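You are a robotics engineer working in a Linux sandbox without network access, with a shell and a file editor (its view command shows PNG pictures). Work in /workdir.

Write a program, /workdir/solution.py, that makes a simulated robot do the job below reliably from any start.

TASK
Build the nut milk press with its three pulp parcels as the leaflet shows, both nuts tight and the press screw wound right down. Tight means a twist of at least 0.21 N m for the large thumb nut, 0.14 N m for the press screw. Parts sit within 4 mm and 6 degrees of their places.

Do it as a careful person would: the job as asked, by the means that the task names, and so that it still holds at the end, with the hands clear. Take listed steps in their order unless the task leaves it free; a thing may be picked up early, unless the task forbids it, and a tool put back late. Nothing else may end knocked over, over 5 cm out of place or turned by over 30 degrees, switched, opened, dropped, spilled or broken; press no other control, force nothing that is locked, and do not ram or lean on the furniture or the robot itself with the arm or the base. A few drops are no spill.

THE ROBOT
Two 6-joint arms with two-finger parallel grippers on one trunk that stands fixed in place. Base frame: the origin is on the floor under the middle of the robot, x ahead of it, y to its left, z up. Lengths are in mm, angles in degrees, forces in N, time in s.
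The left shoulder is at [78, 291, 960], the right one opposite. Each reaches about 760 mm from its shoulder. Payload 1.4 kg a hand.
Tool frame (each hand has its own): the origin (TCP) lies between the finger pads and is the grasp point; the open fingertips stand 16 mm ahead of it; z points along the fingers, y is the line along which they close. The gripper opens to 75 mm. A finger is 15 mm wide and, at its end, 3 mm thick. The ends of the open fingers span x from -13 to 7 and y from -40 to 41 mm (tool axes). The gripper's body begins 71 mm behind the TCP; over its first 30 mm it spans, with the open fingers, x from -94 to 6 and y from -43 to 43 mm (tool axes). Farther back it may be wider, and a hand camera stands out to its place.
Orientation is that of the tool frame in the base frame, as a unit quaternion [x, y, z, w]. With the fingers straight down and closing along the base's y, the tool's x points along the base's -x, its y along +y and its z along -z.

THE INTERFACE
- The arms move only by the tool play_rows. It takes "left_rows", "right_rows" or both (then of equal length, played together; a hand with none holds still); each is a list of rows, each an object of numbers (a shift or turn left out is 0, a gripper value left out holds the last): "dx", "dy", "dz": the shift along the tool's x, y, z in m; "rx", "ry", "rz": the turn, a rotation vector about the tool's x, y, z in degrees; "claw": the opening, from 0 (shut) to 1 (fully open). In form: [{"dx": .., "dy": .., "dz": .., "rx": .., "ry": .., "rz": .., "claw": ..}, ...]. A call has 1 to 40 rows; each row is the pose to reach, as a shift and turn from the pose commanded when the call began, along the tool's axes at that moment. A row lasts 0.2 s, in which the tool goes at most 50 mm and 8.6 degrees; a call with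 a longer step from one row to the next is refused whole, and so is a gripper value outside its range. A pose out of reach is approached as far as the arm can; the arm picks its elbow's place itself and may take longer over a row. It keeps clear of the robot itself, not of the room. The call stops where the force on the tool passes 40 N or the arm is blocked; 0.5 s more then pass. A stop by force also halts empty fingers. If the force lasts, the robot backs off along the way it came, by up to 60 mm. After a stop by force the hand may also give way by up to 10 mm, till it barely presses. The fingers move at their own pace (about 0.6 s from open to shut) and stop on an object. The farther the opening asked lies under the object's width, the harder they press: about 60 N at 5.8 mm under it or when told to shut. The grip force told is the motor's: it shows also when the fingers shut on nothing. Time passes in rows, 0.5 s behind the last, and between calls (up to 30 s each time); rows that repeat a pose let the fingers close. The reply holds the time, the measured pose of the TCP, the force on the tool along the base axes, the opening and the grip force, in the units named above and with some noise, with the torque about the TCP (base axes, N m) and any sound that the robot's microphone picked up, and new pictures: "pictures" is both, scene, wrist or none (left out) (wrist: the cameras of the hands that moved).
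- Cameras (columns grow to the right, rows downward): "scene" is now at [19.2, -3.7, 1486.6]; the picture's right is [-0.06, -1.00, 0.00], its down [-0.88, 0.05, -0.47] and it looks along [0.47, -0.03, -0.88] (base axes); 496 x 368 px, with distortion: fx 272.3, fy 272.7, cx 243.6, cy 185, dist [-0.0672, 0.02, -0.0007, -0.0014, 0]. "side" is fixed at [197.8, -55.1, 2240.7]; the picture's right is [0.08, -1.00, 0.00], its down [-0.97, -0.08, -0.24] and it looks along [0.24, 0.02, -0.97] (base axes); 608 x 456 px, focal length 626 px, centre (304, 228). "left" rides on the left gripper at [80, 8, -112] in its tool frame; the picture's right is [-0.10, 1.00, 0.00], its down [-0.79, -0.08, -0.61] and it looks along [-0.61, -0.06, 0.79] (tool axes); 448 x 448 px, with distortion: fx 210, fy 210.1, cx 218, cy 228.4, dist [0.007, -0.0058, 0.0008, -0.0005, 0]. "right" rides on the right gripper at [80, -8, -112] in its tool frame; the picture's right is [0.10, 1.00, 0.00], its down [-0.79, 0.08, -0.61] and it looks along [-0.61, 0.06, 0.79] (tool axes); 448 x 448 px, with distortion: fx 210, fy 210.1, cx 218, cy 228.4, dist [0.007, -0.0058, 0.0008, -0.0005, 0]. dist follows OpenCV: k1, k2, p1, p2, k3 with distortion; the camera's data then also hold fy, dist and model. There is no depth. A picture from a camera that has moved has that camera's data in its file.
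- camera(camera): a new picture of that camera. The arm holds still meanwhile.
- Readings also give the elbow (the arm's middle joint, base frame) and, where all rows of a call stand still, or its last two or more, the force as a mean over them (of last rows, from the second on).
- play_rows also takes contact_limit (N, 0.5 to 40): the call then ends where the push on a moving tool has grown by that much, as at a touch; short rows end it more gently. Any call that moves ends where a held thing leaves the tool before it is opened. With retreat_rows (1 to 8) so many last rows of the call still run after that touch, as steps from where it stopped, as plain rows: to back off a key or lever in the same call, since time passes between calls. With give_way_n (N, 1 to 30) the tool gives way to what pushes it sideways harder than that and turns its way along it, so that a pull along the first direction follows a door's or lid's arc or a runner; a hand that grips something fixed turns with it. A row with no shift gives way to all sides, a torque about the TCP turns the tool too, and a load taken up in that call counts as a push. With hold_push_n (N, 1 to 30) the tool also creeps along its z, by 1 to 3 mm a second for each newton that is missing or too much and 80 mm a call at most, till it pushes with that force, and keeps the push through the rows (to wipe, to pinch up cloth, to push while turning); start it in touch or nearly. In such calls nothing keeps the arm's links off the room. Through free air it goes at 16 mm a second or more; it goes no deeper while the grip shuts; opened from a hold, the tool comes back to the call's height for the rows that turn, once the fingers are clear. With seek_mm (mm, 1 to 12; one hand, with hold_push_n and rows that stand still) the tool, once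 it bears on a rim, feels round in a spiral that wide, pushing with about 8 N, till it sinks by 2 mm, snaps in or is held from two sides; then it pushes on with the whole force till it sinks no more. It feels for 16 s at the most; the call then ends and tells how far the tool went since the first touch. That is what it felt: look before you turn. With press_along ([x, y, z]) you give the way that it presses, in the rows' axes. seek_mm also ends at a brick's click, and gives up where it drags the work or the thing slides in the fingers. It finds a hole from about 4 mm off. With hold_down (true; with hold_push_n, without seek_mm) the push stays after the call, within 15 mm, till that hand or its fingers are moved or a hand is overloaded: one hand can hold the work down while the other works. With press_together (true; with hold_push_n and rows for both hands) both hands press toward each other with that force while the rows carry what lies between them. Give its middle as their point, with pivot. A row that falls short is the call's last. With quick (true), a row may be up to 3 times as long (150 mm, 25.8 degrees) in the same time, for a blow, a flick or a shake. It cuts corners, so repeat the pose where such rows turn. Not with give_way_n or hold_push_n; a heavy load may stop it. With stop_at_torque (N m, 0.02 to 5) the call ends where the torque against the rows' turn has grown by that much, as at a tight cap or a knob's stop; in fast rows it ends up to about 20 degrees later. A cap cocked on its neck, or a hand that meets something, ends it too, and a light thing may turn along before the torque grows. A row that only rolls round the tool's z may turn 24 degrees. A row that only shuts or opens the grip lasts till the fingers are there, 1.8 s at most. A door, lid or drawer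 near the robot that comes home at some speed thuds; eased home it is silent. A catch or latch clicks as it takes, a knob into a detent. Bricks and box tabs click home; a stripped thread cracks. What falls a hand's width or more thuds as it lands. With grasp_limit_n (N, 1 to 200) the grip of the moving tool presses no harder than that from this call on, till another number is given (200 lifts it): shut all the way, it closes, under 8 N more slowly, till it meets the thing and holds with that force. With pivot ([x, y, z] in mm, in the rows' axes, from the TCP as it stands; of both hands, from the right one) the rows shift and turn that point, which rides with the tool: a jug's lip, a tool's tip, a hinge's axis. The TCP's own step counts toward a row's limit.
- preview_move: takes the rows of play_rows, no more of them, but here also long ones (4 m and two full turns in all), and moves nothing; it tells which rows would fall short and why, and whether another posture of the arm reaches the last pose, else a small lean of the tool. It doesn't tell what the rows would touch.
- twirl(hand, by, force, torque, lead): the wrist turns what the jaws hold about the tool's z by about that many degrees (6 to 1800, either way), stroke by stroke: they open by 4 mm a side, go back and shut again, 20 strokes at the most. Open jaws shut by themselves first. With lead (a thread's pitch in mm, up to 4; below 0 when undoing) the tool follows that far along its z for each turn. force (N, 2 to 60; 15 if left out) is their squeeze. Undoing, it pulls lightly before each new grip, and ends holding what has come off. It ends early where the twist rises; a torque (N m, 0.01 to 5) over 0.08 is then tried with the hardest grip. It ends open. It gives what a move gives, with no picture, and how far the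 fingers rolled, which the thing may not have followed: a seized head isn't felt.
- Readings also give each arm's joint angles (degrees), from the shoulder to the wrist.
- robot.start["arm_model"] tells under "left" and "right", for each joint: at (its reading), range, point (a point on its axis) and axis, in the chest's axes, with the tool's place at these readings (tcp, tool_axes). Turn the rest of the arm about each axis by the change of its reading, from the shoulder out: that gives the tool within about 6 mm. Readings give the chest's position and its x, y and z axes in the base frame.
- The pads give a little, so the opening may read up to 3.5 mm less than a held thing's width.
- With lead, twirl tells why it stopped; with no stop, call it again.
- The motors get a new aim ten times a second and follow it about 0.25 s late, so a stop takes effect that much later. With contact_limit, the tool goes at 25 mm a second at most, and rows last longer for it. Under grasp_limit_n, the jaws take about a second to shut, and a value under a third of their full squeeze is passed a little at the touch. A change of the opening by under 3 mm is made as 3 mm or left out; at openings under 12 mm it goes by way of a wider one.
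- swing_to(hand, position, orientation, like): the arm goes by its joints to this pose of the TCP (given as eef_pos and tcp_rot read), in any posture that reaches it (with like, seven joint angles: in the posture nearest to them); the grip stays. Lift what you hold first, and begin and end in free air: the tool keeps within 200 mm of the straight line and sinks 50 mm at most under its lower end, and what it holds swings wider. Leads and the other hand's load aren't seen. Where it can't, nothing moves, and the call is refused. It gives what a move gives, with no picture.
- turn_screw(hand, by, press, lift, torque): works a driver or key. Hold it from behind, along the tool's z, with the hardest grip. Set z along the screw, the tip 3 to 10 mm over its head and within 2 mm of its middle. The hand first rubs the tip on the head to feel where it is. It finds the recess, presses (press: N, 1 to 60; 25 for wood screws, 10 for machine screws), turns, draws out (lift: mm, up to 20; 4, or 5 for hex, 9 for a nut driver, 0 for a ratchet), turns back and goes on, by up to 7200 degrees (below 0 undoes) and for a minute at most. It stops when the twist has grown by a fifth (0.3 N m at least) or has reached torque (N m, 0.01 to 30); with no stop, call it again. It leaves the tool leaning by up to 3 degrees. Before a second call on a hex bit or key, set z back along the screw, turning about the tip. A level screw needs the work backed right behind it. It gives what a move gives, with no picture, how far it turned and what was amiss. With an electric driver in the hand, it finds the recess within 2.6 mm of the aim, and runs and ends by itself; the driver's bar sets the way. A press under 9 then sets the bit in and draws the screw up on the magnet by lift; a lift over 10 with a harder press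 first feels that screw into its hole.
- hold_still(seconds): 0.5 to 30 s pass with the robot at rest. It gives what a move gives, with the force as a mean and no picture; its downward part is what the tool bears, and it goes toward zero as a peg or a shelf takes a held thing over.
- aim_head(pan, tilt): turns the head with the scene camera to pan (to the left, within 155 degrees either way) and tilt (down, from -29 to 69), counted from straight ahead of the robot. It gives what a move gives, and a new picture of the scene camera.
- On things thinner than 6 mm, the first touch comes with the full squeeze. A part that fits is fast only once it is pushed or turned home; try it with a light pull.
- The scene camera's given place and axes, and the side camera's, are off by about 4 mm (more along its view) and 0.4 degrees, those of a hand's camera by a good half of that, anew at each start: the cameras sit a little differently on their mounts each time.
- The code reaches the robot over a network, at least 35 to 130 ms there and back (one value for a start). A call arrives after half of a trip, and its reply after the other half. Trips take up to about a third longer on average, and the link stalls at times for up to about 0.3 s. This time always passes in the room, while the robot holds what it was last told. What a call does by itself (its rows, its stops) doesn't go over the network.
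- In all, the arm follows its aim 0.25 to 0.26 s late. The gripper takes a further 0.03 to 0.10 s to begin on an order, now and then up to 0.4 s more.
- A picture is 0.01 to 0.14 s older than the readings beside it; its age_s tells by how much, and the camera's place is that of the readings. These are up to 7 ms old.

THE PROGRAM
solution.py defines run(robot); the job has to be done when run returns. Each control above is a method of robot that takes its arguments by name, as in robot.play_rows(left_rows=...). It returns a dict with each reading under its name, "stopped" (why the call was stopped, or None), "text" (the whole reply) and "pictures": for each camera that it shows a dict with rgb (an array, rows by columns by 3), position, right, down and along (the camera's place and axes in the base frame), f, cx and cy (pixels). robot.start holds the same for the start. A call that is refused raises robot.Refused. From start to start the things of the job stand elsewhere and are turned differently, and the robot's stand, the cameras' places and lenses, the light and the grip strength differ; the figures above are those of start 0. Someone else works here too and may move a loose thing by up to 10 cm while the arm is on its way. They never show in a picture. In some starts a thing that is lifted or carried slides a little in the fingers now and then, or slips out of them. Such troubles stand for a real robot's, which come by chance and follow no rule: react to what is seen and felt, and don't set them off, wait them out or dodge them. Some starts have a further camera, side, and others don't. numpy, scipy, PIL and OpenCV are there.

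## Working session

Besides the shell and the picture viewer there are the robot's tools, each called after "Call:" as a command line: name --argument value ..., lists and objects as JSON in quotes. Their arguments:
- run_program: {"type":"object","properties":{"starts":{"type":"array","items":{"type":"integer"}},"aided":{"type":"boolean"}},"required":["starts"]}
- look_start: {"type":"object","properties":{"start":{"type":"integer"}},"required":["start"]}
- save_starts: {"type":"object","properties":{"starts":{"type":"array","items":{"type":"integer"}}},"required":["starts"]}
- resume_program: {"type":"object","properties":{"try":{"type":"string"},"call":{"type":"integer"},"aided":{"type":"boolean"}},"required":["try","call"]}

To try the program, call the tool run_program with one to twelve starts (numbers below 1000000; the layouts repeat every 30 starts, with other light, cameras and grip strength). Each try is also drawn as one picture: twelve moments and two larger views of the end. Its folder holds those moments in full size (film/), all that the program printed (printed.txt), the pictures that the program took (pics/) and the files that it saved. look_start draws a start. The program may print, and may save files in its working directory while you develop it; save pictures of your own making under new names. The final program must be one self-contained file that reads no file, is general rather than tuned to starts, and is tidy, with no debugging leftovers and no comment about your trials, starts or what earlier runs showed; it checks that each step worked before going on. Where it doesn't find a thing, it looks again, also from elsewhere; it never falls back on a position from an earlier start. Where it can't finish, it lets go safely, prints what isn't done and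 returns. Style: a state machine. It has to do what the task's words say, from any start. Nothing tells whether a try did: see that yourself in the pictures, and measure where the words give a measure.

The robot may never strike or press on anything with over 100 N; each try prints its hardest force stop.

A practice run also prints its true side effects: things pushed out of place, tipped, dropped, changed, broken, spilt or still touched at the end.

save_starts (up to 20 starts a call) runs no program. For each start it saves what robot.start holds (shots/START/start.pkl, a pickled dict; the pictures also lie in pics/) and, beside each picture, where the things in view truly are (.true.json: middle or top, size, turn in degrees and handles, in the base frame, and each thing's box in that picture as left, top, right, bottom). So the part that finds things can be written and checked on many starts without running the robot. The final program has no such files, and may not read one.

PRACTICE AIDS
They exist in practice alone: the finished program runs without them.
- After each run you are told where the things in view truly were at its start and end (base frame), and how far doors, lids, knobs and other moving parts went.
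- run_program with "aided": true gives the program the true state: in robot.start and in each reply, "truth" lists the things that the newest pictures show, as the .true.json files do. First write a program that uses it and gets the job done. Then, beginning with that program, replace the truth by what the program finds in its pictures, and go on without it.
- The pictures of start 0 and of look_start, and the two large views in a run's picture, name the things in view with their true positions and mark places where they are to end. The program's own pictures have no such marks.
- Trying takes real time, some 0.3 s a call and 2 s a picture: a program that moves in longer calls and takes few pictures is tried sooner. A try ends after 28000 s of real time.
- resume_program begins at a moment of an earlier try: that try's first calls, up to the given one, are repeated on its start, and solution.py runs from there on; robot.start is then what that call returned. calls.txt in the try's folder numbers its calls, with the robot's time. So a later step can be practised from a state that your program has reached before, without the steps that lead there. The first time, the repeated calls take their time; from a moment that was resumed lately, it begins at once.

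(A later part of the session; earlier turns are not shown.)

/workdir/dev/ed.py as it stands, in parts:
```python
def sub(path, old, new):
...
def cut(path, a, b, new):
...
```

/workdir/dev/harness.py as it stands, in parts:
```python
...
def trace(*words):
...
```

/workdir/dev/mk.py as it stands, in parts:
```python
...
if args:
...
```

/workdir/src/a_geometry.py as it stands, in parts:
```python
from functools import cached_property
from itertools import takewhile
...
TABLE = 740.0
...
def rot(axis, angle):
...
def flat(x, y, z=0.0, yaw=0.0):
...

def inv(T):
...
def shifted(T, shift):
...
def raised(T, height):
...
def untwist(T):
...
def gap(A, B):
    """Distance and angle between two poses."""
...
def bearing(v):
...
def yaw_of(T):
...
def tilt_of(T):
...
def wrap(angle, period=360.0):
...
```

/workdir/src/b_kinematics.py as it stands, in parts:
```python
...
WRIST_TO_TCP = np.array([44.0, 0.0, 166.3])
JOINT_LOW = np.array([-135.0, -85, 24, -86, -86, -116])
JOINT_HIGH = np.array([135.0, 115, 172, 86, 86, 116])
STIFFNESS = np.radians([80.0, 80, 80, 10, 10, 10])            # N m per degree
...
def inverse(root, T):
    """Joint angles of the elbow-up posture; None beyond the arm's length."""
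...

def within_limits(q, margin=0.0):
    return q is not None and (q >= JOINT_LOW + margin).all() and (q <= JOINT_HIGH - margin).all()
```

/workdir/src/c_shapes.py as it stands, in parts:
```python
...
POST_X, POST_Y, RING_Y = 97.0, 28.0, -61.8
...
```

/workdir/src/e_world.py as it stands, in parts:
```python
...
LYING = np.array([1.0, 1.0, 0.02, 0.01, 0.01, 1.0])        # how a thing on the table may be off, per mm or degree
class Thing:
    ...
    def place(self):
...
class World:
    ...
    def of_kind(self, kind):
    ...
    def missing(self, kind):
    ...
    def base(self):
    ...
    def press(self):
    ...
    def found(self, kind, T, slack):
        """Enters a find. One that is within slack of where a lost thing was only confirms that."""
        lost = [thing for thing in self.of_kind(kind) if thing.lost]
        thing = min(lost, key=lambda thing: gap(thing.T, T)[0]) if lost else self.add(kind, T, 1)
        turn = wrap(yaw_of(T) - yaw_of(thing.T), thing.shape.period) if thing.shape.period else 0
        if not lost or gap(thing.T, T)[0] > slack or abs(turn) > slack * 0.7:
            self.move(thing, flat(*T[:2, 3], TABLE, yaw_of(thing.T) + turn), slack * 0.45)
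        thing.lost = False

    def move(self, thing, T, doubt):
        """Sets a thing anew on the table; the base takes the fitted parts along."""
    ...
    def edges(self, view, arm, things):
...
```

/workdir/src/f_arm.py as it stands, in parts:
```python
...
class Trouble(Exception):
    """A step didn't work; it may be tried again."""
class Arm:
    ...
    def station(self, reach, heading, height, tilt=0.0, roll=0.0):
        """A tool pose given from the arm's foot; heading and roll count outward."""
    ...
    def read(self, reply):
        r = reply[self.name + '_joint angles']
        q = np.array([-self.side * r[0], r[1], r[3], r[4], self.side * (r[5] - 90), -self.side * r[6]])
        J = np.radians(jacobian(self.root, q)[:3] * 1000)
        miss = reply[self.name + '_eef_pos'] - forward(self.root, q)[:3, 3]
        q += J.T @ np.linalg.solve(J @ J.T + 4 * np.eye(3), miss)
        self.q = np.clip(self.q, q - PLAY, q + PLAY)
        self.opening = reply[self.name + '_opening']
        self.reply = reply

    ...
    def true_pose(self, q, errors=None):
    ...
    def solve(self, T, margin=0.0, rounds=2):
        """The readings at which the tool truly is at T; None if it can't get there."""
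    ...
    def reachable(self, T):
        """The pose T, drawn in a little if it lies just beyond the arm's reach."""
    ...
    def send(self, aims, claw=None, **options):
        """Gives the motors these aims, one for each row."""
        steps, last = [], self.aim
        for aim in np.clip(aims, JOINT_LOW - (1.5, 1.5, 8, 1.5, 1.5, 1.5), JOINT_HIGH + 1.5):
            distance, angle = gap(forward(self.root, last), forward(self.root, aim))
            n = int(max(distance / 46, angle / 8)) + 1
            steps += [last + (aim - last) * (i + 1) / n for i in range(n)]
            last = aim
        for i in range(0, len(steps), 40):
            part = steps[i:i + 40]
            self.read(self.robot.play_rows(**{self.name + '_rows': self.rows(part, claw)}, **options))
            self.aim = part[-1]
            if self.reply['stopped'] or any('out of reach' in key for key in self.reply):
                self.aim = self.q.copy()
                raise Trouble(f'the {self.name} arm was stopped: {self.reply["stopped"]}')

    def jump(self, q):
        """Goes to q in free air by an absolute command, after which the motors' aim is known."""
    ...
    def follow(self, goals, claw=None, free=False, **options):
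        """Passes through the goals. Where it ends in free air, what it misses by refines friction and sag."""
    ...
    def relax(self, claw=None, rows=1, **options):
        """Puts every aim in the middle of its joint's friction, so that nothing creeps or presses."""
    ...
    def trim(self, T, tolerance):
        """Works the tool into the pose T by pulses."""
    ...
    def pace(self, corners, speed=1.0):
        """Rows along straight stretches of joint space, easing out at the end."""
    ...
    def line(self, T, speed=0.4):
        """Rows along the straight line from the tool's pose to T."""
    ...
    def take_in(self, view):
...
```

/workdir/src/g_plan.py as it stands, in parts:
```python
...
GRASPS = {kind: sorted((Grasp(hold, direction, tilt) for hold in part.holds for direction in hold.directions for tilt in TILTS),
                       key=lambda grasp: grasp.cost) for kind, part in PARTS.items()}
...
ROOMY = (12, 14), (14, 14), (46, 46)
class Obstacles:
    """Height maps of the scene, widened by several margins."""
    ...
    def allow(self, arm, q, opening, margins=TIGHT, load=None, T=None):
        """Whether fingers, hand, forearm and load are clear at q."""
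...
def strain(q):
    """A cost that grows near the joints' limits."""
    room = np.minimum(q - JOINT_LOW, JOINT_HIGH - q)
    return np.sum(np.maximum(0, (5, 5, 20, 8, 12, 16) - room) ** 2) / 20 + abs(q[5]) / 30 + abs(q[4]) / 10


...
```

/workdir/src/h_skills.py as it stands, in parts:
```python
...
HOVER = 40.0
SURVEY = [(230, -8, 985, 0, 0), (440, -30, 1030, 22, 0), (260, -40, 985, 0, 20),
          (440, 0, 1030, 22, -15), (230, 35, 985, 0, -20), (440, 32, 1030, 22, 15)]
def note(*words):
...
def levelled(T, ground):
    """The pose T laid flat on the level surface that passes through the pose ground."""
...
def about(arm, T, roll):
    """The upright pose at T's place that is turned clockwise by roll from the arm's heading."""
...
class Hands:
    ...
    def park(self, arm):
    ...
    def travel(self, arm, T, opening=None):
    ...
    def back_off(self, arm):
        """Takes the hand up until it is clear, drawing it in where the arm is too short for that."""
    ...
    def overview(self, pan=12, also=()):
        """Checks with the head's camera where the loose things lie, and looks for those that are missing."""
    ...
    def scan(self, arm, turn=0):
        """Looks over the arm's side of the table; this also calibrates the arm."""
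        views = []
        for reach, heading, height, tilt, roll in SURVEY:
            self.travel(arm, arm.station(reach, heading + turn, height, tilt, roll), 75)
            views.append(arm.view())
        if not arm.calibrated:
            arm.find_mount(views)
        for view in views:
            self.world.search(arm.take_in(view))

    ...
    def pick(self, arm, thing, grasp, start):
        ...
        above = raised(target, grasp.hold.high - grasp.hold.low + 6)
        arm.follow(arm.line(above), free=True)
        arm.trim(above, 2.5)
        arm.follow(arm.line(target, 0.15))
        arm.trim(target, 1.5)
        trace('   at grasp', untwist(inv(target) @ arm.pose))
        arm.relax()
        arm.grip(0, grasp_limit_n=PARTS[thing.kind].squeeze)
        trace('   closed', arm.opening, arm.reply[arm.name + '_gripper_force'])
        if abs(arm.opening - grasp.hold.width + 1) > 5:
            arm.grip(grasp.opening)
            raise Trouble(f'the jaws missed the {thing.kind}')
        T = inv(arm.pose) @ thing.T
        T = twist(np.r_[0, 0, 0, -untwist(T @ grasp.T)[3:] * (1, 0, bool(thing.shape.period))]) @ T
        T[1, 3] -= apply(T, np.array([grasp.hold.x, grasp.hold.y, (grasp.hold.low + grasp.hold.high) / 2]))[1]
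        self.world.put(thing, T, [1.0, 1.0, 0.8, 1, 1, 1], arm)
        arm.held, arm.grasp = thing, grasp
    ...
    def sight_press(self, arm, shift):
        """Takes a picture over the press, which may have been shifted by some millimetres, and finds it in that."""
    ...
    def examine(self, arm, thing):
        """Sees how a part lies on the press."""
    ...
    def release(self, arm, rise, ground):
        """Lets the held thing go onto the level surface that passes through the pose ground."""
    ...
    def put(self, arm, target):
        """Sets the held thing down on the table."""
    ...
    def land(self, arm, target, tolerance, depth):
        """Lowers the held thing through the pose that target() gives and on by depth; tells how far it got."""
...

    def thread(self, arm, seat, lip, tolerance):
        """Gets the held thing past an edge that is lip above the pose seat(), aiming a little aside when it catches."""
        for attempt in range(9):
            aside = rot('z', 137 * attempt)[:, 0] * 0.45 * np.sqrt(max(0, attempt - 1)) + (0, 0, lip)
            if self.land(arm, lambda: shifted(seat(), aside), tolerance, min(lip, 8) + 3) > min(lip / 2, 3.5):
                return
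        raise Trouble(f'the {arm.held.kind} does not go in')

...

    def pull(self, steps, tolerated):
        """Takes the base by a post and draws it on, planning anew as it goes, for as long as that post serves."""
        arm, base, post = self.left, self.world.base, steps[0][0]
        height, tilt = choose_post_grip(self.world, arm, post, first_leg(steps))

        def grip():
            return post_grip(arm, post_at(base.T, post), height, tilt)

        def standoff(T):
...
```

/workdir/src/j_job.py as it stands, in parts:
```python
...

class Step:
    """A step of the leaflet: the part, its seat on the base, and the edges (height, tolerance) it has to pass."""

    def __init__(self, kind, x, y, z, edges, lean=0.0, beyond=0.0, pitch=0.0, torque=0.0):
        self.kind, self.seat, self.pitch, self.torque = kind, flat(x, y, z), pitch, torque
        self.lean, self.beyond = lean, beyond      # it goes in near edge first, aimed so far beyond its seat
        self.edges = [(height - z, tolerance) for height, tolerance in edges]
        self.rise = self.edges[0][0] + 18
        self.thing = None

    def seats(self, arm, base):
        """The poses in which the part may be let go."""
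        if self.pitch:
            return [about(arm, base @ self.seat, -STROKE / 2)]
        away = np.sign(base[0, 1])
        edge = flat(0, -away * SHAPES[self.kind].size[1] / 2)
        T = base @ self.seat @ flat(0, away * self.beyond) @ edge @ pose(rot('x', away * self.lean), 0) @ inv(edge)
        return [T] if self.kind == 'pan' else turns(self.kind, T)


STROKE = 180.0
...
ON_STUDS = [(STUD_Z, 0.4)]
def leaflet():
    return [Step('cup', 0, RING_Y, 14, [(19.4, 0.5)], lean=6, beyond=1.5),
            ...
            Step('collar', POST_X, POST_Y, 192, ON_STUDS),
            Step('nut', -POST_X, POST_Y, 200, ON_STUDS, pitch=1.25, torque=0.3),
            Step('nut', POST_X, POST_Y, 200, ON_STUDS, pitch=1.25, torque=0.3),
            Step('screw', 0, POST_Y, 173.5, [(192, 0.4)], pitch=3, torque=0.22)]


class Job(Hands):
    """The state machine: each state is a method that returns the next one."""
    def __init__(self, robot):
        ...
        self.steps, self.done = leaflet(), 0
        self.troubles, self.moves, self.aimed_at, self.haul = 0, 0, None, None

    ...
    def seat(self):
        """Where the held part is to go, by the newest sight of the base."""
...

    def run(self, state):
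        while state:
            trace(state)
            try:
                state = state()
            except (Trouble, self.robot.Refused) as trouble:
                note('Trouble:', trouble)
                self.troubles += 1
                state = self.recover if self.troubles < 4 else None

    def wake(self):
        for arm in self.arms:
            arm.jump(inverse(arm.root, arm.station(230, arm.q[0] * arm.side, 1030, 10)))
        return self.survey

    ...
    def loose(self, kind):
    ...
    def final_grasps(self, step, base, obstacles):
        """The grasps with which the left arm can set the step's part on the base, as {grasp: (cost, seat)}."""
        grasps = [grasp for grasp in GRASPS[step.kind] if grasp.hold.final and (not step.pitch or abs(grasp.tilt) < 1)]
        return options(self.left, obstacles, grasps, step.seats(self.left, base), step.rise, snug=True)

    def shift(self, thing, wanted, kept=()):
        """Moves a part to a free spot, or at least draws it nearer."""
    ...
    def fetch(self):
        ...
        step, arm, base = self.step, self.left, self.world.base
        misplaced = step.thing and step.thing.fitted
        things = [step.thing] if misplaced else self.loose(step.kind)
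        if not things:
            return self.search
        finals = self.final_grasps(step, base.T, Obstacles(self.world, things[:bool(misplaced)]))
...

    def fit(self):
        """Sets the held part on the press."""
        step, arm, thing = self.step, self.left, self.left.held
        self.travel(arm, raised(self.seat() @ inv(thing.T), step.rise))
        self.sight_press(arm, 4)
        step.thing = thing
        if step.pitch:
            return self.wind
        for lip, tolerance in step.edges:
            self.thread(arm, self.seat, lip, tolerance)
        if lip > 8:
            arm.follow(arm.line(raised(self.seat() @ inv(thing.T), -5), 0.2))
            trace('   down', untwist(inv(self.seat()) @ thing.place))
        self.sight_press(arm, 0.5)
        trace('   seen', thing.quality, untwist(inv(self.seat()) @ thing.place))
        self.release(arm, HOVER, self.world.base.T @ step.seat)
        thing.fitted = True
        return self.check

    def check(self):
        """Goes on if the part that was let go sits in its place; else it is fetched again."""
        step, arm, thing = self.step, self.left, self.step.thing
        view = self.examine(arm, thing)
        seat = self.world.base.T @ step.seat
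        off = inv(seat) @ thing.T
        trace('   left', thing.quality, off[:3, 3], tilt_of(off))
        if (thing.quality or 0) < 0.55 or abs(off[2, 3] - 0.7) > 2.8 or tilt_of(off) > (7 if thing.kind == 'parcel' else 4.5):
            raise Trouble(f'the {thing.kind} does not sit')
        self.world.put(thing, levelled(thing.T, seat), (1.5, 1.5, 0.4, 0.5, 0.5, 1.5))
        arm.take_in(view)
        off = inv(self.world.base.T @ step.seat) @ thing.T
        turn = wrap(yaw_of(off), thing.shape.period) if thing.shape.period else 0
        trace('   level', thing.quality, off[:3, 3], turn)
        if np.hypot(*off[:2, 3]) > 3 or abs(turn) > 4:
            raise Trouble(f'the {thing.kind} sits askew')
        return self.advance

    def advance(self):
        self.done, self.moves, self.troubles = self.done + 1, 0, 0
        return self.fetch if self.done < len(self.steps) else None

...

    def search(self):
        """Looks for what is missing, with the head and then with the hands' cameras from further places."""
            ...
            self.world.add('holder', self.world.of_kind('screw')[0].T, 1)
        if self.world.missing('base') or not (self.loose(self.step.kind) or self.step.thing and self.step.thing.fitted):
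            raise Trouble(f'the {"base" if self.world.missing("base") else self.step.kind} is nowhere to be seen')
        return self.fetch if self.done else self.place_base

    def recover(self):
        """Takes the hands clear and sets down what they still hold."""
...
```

```bash
cd /workdir; cat > w/e.py <<'E'
exec(open('/workdir/dev/ed.py').read())
sub('src/a_geometry.py','from functools import','from contextlib import suppress\nfrom functools import')
sub('src/b_kinematics.py','JOINT_LOW = np.array([-135.0, -85, 24, -86, -86, -116])\nJOINT_HIGH = np.array([135.0, 115, 172, 86, 86, 116])','JOINT_LOW = np.array([-135.0, -85, 25, -86, -86, -116])\nJOINT_HIGH = np.array([135.0, 115, 172, 85.7, 86, 116])')
sub('src/b_kinematics.py','''    return q is not None and (q >= JOINT_LOW + margin).all() and (q <= JOINT_HIGH - margin).all()''',
'''    return q is not None and room_of(q).min() >= margin''')
sub('src/b_kinematics.py','def within_limits','''def room_of(q):
    """How far each joint is from its limits. A stretched arm is unsteady with the wrist bent right down."""
    return np.minimum(q - JOINT_LOW, JOINT_HIGH - q - (0, 0, 0, 0.12 * max(0, 55 - q[2]), 0, 0))


def within_limits''')
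sub('src/g_plan.py','''    room = np.minimum(q - JOINT_LOW, JOINT_HIGH - q)
    return np.sum(np.maximum(0, (5, 5, 20, 8, 12, 16) - room) ** 2)''','''    return np.sum(np.maximum(0, (5, 5, 20, 8, 12, 16) - room_of(q)) ** 2)''')
sub('src/f_arm.py','JOINT_HIGH + 1.5):','JOINT_HIGH + 1.1):')
sub('src/f_arm.py','''        self.opening = reply[self.name + '_opening']
''','''        self.opening, self.squeeze = reply[self.name + '_opening'], reply[self.name + '_gripper_force']
''')
sub('src/h_skills.py','''        views = []
        for reach, heading, height, tilt, roll in SURVEY:
            self.travel(arm, arm.station(reach, heading + turn, height, tilt, roll), 75)
            views.append(arm.view())
''','''        views, obstacles = [], Obstacles(self.world)
        for reach, heading, height, tilt, roll in SURVEY:
            q = inverse(arm.root, arm.station(reach, heading + turn, height, tilt, roll))
            if obstacles.allow(arm, q, 75, ROOMY):
                self.travel(arm, arm.true_pose(q), 75)
                views.append(arm.view())
''')
sub('src/h_skills.py',"trace('   closed', arm.opening, arm.reply[arm.name + '_gripper_force'])","trace('   closed', arm.opening, arm.squeeze)")
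cut('src/h_skills.py','    def thread(self','    def pull(self','''    def thread(self, arm, seat, lip, room, tolerance):
        """Gets the held thing past an edge lip above the pose seat(), with room to sink in; aims a little aside when it catches."""
        for attempt in range(9):
            aside = rot('z', 137 * attempt)[:, 0] * 0.45 * np.sqrt(max(0, attempt - 1)) + (0, 0, lip)
            if self.land(arm, lambda: shifted(seat(), aside), tolerance, min(room, 8) + 3) > min(room / 2, 3.5):
                return
        raise Trouble(f'the {arm.held.kind} does not go in')

    def roll_of(self, arm, thing):
        """How far the hand that is round a threaded part is turned clockwise from the arm's heading."""
        return wrap(bearing(thing.T[:3, 3] - arm.root) - yaw_of(arm.pose @ inv(GRASPS[thing.kind][0].T)))

    def turn(self, arm, thing, end, sink=0.0, speed=1.0, **options):
        """Rolls the hand round a threaded part's axis up to the angle end; tells whether a rising twist stopped it."""
        start = self.roll_of(arm, thing)
        poses = [about(arm, raised(thing.T, -sink * share), start + (end - start) * share) @ GRASPS[thing.kind][0].T
                 for share in np.linspace(0, 1, int(abs(end - start) / 10) + 2)]
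        goals = [arm.solve(arm.reachable(T)) for T in poses]
        if any(q is None for q in goals):
            raise Trouble(f'the {arm.name} arm can\\'t turn the {thing.kind} there')
        try:
            arm.follow(arm.pace([arm.q] + goals, speed), **options)
        except Trouble:
            if 'torque' not in (arm.reply['stopped'] or ''):
                raise
        trace('     turned', start, self.roll_of(arm, thing), bool(arm.reply['stopped']), 'lag', arm.aim - arm.q, arm.reply['left_force'], arm.reply['left_wrist_torque'], arm.opening, arm.squeeze)
        return bool(arm.reply['stopped'])

''')
cut('src/j_job.py','class Step:','    def seats(','''class Step:
    """A step of the leaflet: the part, its seat on the base, and the edges (height, tolerance) it has to pass."""

    def __init__(self, kind, x, y, z, edges, lean=0.0, beyond=0.0, thread=0.0, torque=0.0):
        self.kind, self.seat = kind, flat(x, y, z)
        self.lean, self.beyond = lean, beyond      # it goes in near edge first, aimed so far beyond its seat
        self.thread, self.torque = thread, torque  # it is wound down by so much, and tightened with this twist
        self.edges = [(height - z, tolerance) for height, tolerance in edges]
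        self.rise = self.edges[0][0] + 18
        self.thing = None

''')
sub('src/j_job.py','        if self.pitch:\n','        if self.thread:\n')
sub('src/j_job.py','pitch=1.25, torque=0.3),\n            Step(\'nut\', POST_X, POST_Y, 200, ON_STUDS, pitch=1.25, torque=0.3)','thread=9, torque=0.32),\n            Step(\'nut\', POST_X, POST_Y, 200, ON_STUDS, thread=9, torque=0.32)')
sub('src/j_job.py','pitch=3, torque=0.22','thread=14, torque=0.22')
sub('src/j_job.py','not step.pitch or','not step.thread or')
sub('src/j_job.py','self.troubles, self.moves, self.aimed_at, self.haul = 0, 0, None, None','self.tries = self.troubles = self.moves = 0\n        self.aimed_at = self.haul = None')
cut('src/j_job.py','    def run(self','    def wake','''    def run(self, state):
        while state:
            trace(state)
            try:
                state = state()
            except (Trouble, self.robot.Refused) as trouble:
                note('Trouble:', trouble)
                self.troubles += 1
                state = self.recover
            self.tries += 1
            if state and (self.troubles > 7 or self.tries > 80):
                state = self.give_up

''')
sub('src/j_job.py','''        misplaced = step.thing and step.thing.fitted
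''','''        misplaced = step.thing and step.thing.fitted
        if misplaced and step.thread:
            return self.wind
''')
cut('src/j_job.py','    def fit(self','    def search(self','''    def fit(self):
        """Sets the held part on the press."""
        step, arm, thing = self.step, self.left, self.left.held
        self.travel(arm, raised(self.seat() @ inv(thing.T), step.rise))
        self.sight_press(arm, 4)
        for lip, tolerance in step.edges:
            self.thread(arm, self.seat, lip, lip - step.thread, tolerance)
        if lip - step.thread > 8:
            arm.follow(arm.line(raised(self.seat() @ inv(thing.T), -5), 0.2))
            trace('   down', untwist(inv(self.seat()) @ thing.place))
        step.thing = thing
        if step.thread:
            self.centre(thing.place[2, 3] - 1)
            arm.held, thing.fitted = None, True
            return self.wind
        self.sight_press(arm, 0.5)
        trace('   seen', thing.quality, untwist(inv(self.seat()) @ thing.place))
        thing.fitted = True
        self.release(arm, HOVER, self.world.base.T @ step.seat)
        return self.check

    def sight_part(self):
        """Sees how the step's part lies against its seat. If it doesn't show there, it counts as lost."""
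        thing = self.step.thing
        view = self.examine(self.left, thing)
        off = inv(self.world.base.T @ self.step.seat) @ thing.T
        trace('   lies', thing.quality, off[:3, 3], tilt_of(off))
        if (thing.quality or 0) < 0.55:
            thing.lost = True
            raise Trouble(f'the {thing.kind} is not seen on the press')
        return view, off

    def centre(self, height):
        """Takes the threaded part to be upright on its axis, at this height."""
        thing = self.step.thing
        self.world.put(thing, flat(*(self.world.base.T @ self.step.seat)[:2, 3], height, yaw_of(thing.place)), (0.5, 0.5, 1.5, 1, 1, 3))

    def regrip(self, roll, squeeze):
        """Takes the threaded part with the hand turned by roll; tells how far above its seat it is."""
        arm, thing = self.left, self.step.thing
        grasp = GRASPS[thing.kind][0]
        if gap(arm.pose, thing.T @ grasp.T)[0] < 12:
            self.turn(arm, thing, roll, free=True)
        else:
            self.travel(arm, arm.reachable(raised(about(arm, thing.T, roll) @ grasp.T, 24)), grasp.opening + 4)
            self.sight_press(arm, 4)
            arm.follow(arm.line(about(arm, thing.T, roll) @ grasp.T, 0.15), free=True)
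        height = self.sight_part()[1][2, 3]
        self.centre(thing.T[2, 3])
        arm.trim(about(arm, thing.T, roll) @ grasp.T, 1.5)
        arm.relax()
        arm.grip(0, grasp_limit_n=squeeze)
        if abs(arm.opening - grasp.hold.width - 1) > 6:
            raise Trouble(f'the jaws missed the {thing.kind}')
        return height

    def let_go(self):
        self.left.relax()
        self.left.grip(GRASPS[self.step.kind][0].opening + 4)

    def wind(self):
        """Gives the threaded part half a turn with a light grip."""
        arm = self.left
        if arm.squeeze < 3:
            self.regrip(-STROKE / 2, 15)
        stopped = self.turn(arm, self.step.thing, STROKE / 2, 1.5, stop_at_torque=0.15)
        self.let_go()
        return self.tighten if stopped else self.wind

    def tighten(self):
        """Turns slowly on with a hard grip till the twist is reached. A part that binds too high up is turned back."""
        step, arm = self.step, self.left
        if self.regrip(0, 60) > 4.5:
            self.turn(arm, step.thing, -STROKE / 2, -1)
            self.let_go()
            return self.wind
        for end in (40, 80):
            if self.turn(arm, step.thing, end, 0.2, 0.2, stop_at_torque=step.torque):
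                self.let_go()
                arm.follow(arm.line(arm.reachable(raised(arm.pose, 30))))
                return self.check
            arm.relax(rows=2)
        self.let_go()
        return self.wind

    def check(self):
        """Goes on if the part that was let go sits in its place; else it is fetched again."""
        step, thing = self.step, self.step.thing
        view, off = self.sight_part()
        size = min(thing.shape.size[0], 32 if thing.kind == 'parcel' else 48)
        if abs(off[2, 3] - 0.7) > max(2.8, 110 / thing.shape.size[0]) or tilt_of(off) > 220 / size:
            raise Trouble(f'the {thing.kind} does not sit')
        self.world.put(thing, levelled(thing.T, self.world.base.T @ step.seat), (1.5, 1.5, 0.1, 0.1, 0.1, 1.5))
        self.left.take_in(view)
        off = inv(self.world.base.T @ step.seat) @ thing.T
        turn = wrap(yaw_of(off), thing.shape.period) if thing.shape.period >= 180 else 0
        trace('   level', thing.quality, off[:3, 3], turn)
        if np.hypot(*off[:2, 3]) > 3 or abs(turn) > 4:
            raise Trouble(f'the {thing.kind} sits askew')
        return self.advance

    def advance(self):
        note(f'Step {self.done + 1} done: {self.step.kind}')
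        self.done += 1
        self.tries = self.troubles = self.moves = 0
        return self.fetch if self.done < len(self.steps) else self.finish

    def finish(self):
        self.back_off(self.left)
        for arm in self.arms:
            self.park(arm)
        note('The press is built.')

''')
cut('src/j_job.py',"        if self.world.missing('base') or not","        return self.fetch if self.done else","""        for thing in self.world.things:
            thing.lost &= not thing.fitted
        if self.world.missing('base') or not (self.loose(self.step.kind) or self.step.thing and self.step.thing.fitted):
            raise Trouble(f'the {"base" if self.world.missing("base") else self.step.kind} is nowhere to be seen')
""")
s=open('src/j_job.py').read(); s=s[:s.index('    def recover(self')]+'''    def clear_hands(self):
        """Takes the hands clear and sets down what they still hold."""
        for arm in self.arms:
            thing = arm.held
            arm.relax(rows=2)
            if thing and abs(arm.opening - arm.grasp.hold.width + 1) > 5:
                self.world.put(thing, flat(*thing.place[:2, 3], TABLE, yaw_of(thing.place)), LYING)
                thing.lost, thing.fitted, arm.held = True, False, None
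            if not arm.held and (arm.squeeze > 3 or arm.opening < 20):
                arm.grip(arm.opening + 24)
            self.back_off(arm)
            arm.jump(arm.q)
            if arm.held:
                thing.fitted = False
                self.shift(thing, {})

    def recover(self):
        self.haul = None
        unsure = [base for base in self.world.of_kind('base') if (base.quality or 1) < 0.55]
        self.clear_hands()
        if self.done == len(self.steps):
            return self.finish
        self.overview(also=unsure)
        return self.search if all(arm.calibrated for arm in self.arms) else self.survey

    def give_up(self):
        with suppress(Trouble, self.robot.Refused):
            self.clear_hands()
            for arm in self.arms:
                self.park(arm)
        note('Not done:', ', '.join(step.kind for step in self.steps[self.done:]) or 'taking the hands back')
'''; open('src/j_job.py','w').write(s)
sub('src/e_world.py','''            self.move(thing, flat(*T[:2, 3], TABLE, yaw_of(thing.T) + turn), slack * 0.45)
        thing.lost = False''','''            self.move(thing, flat(*T[:2, 3], TABLE, yaw_of(thing.T) + turn), slack * 0.45)
        thing.lost = thing.fitted = False''')
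E
python w/e.py && python dev/mk.py && cat dev/ed.py
```

```text
def sub(path, old, new):
    path='/workdir/'+path; s=open(path).read(); assert s.count(old)==1,(path,old[:60],s.count(old)); open(path,'w').write(s.replace(old,new))
def cut(path, a, b, new):
    path='/workdir/'+path; s=open(path).read(); i=s.index(a); j=s.index(b,i+1) if b else len(s); open(path,'w').write(s[:i]+new+s[j:])
```

```bash
cd /workdir; cat > dev/t_strip.py <<'E'
_finish = Job.finish
def finish(self):
    if int(self.robot.start['left_eef_pos'][0]) % 2 == 0:
        arm = self.left
        try:
            for self.done in (16, 15):
                self.regrip(-60, 200)
                for torque in (0.15, 0.3, 0.45, 0.6, 0.8, 1.0, 1.3):
                    before = self.roll_of(arm, self.step.thing)
                    if before > 60: break
                    stopped = self.turn(arm, self.step.thing, before + 40, 0.2, 0.2, stop_at_torque=torque)
                    arm.relax(rows=3)
                    trace('   STRIP', self.step.kind, torque, stopped, before, self.roll_of(arm, self.step.thing))
                self.let_go(); arm.follow(arm.line(arm.reachable(raised(arm.pose, 30))))
        except Trouble as t: trace('   STRIP', t); self.let_go()
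        self.done = 17
    return _finish(self)
Job.finish = finish
E
python dev/mk.py dev/t_strip.py
```

```text
(no output)
```

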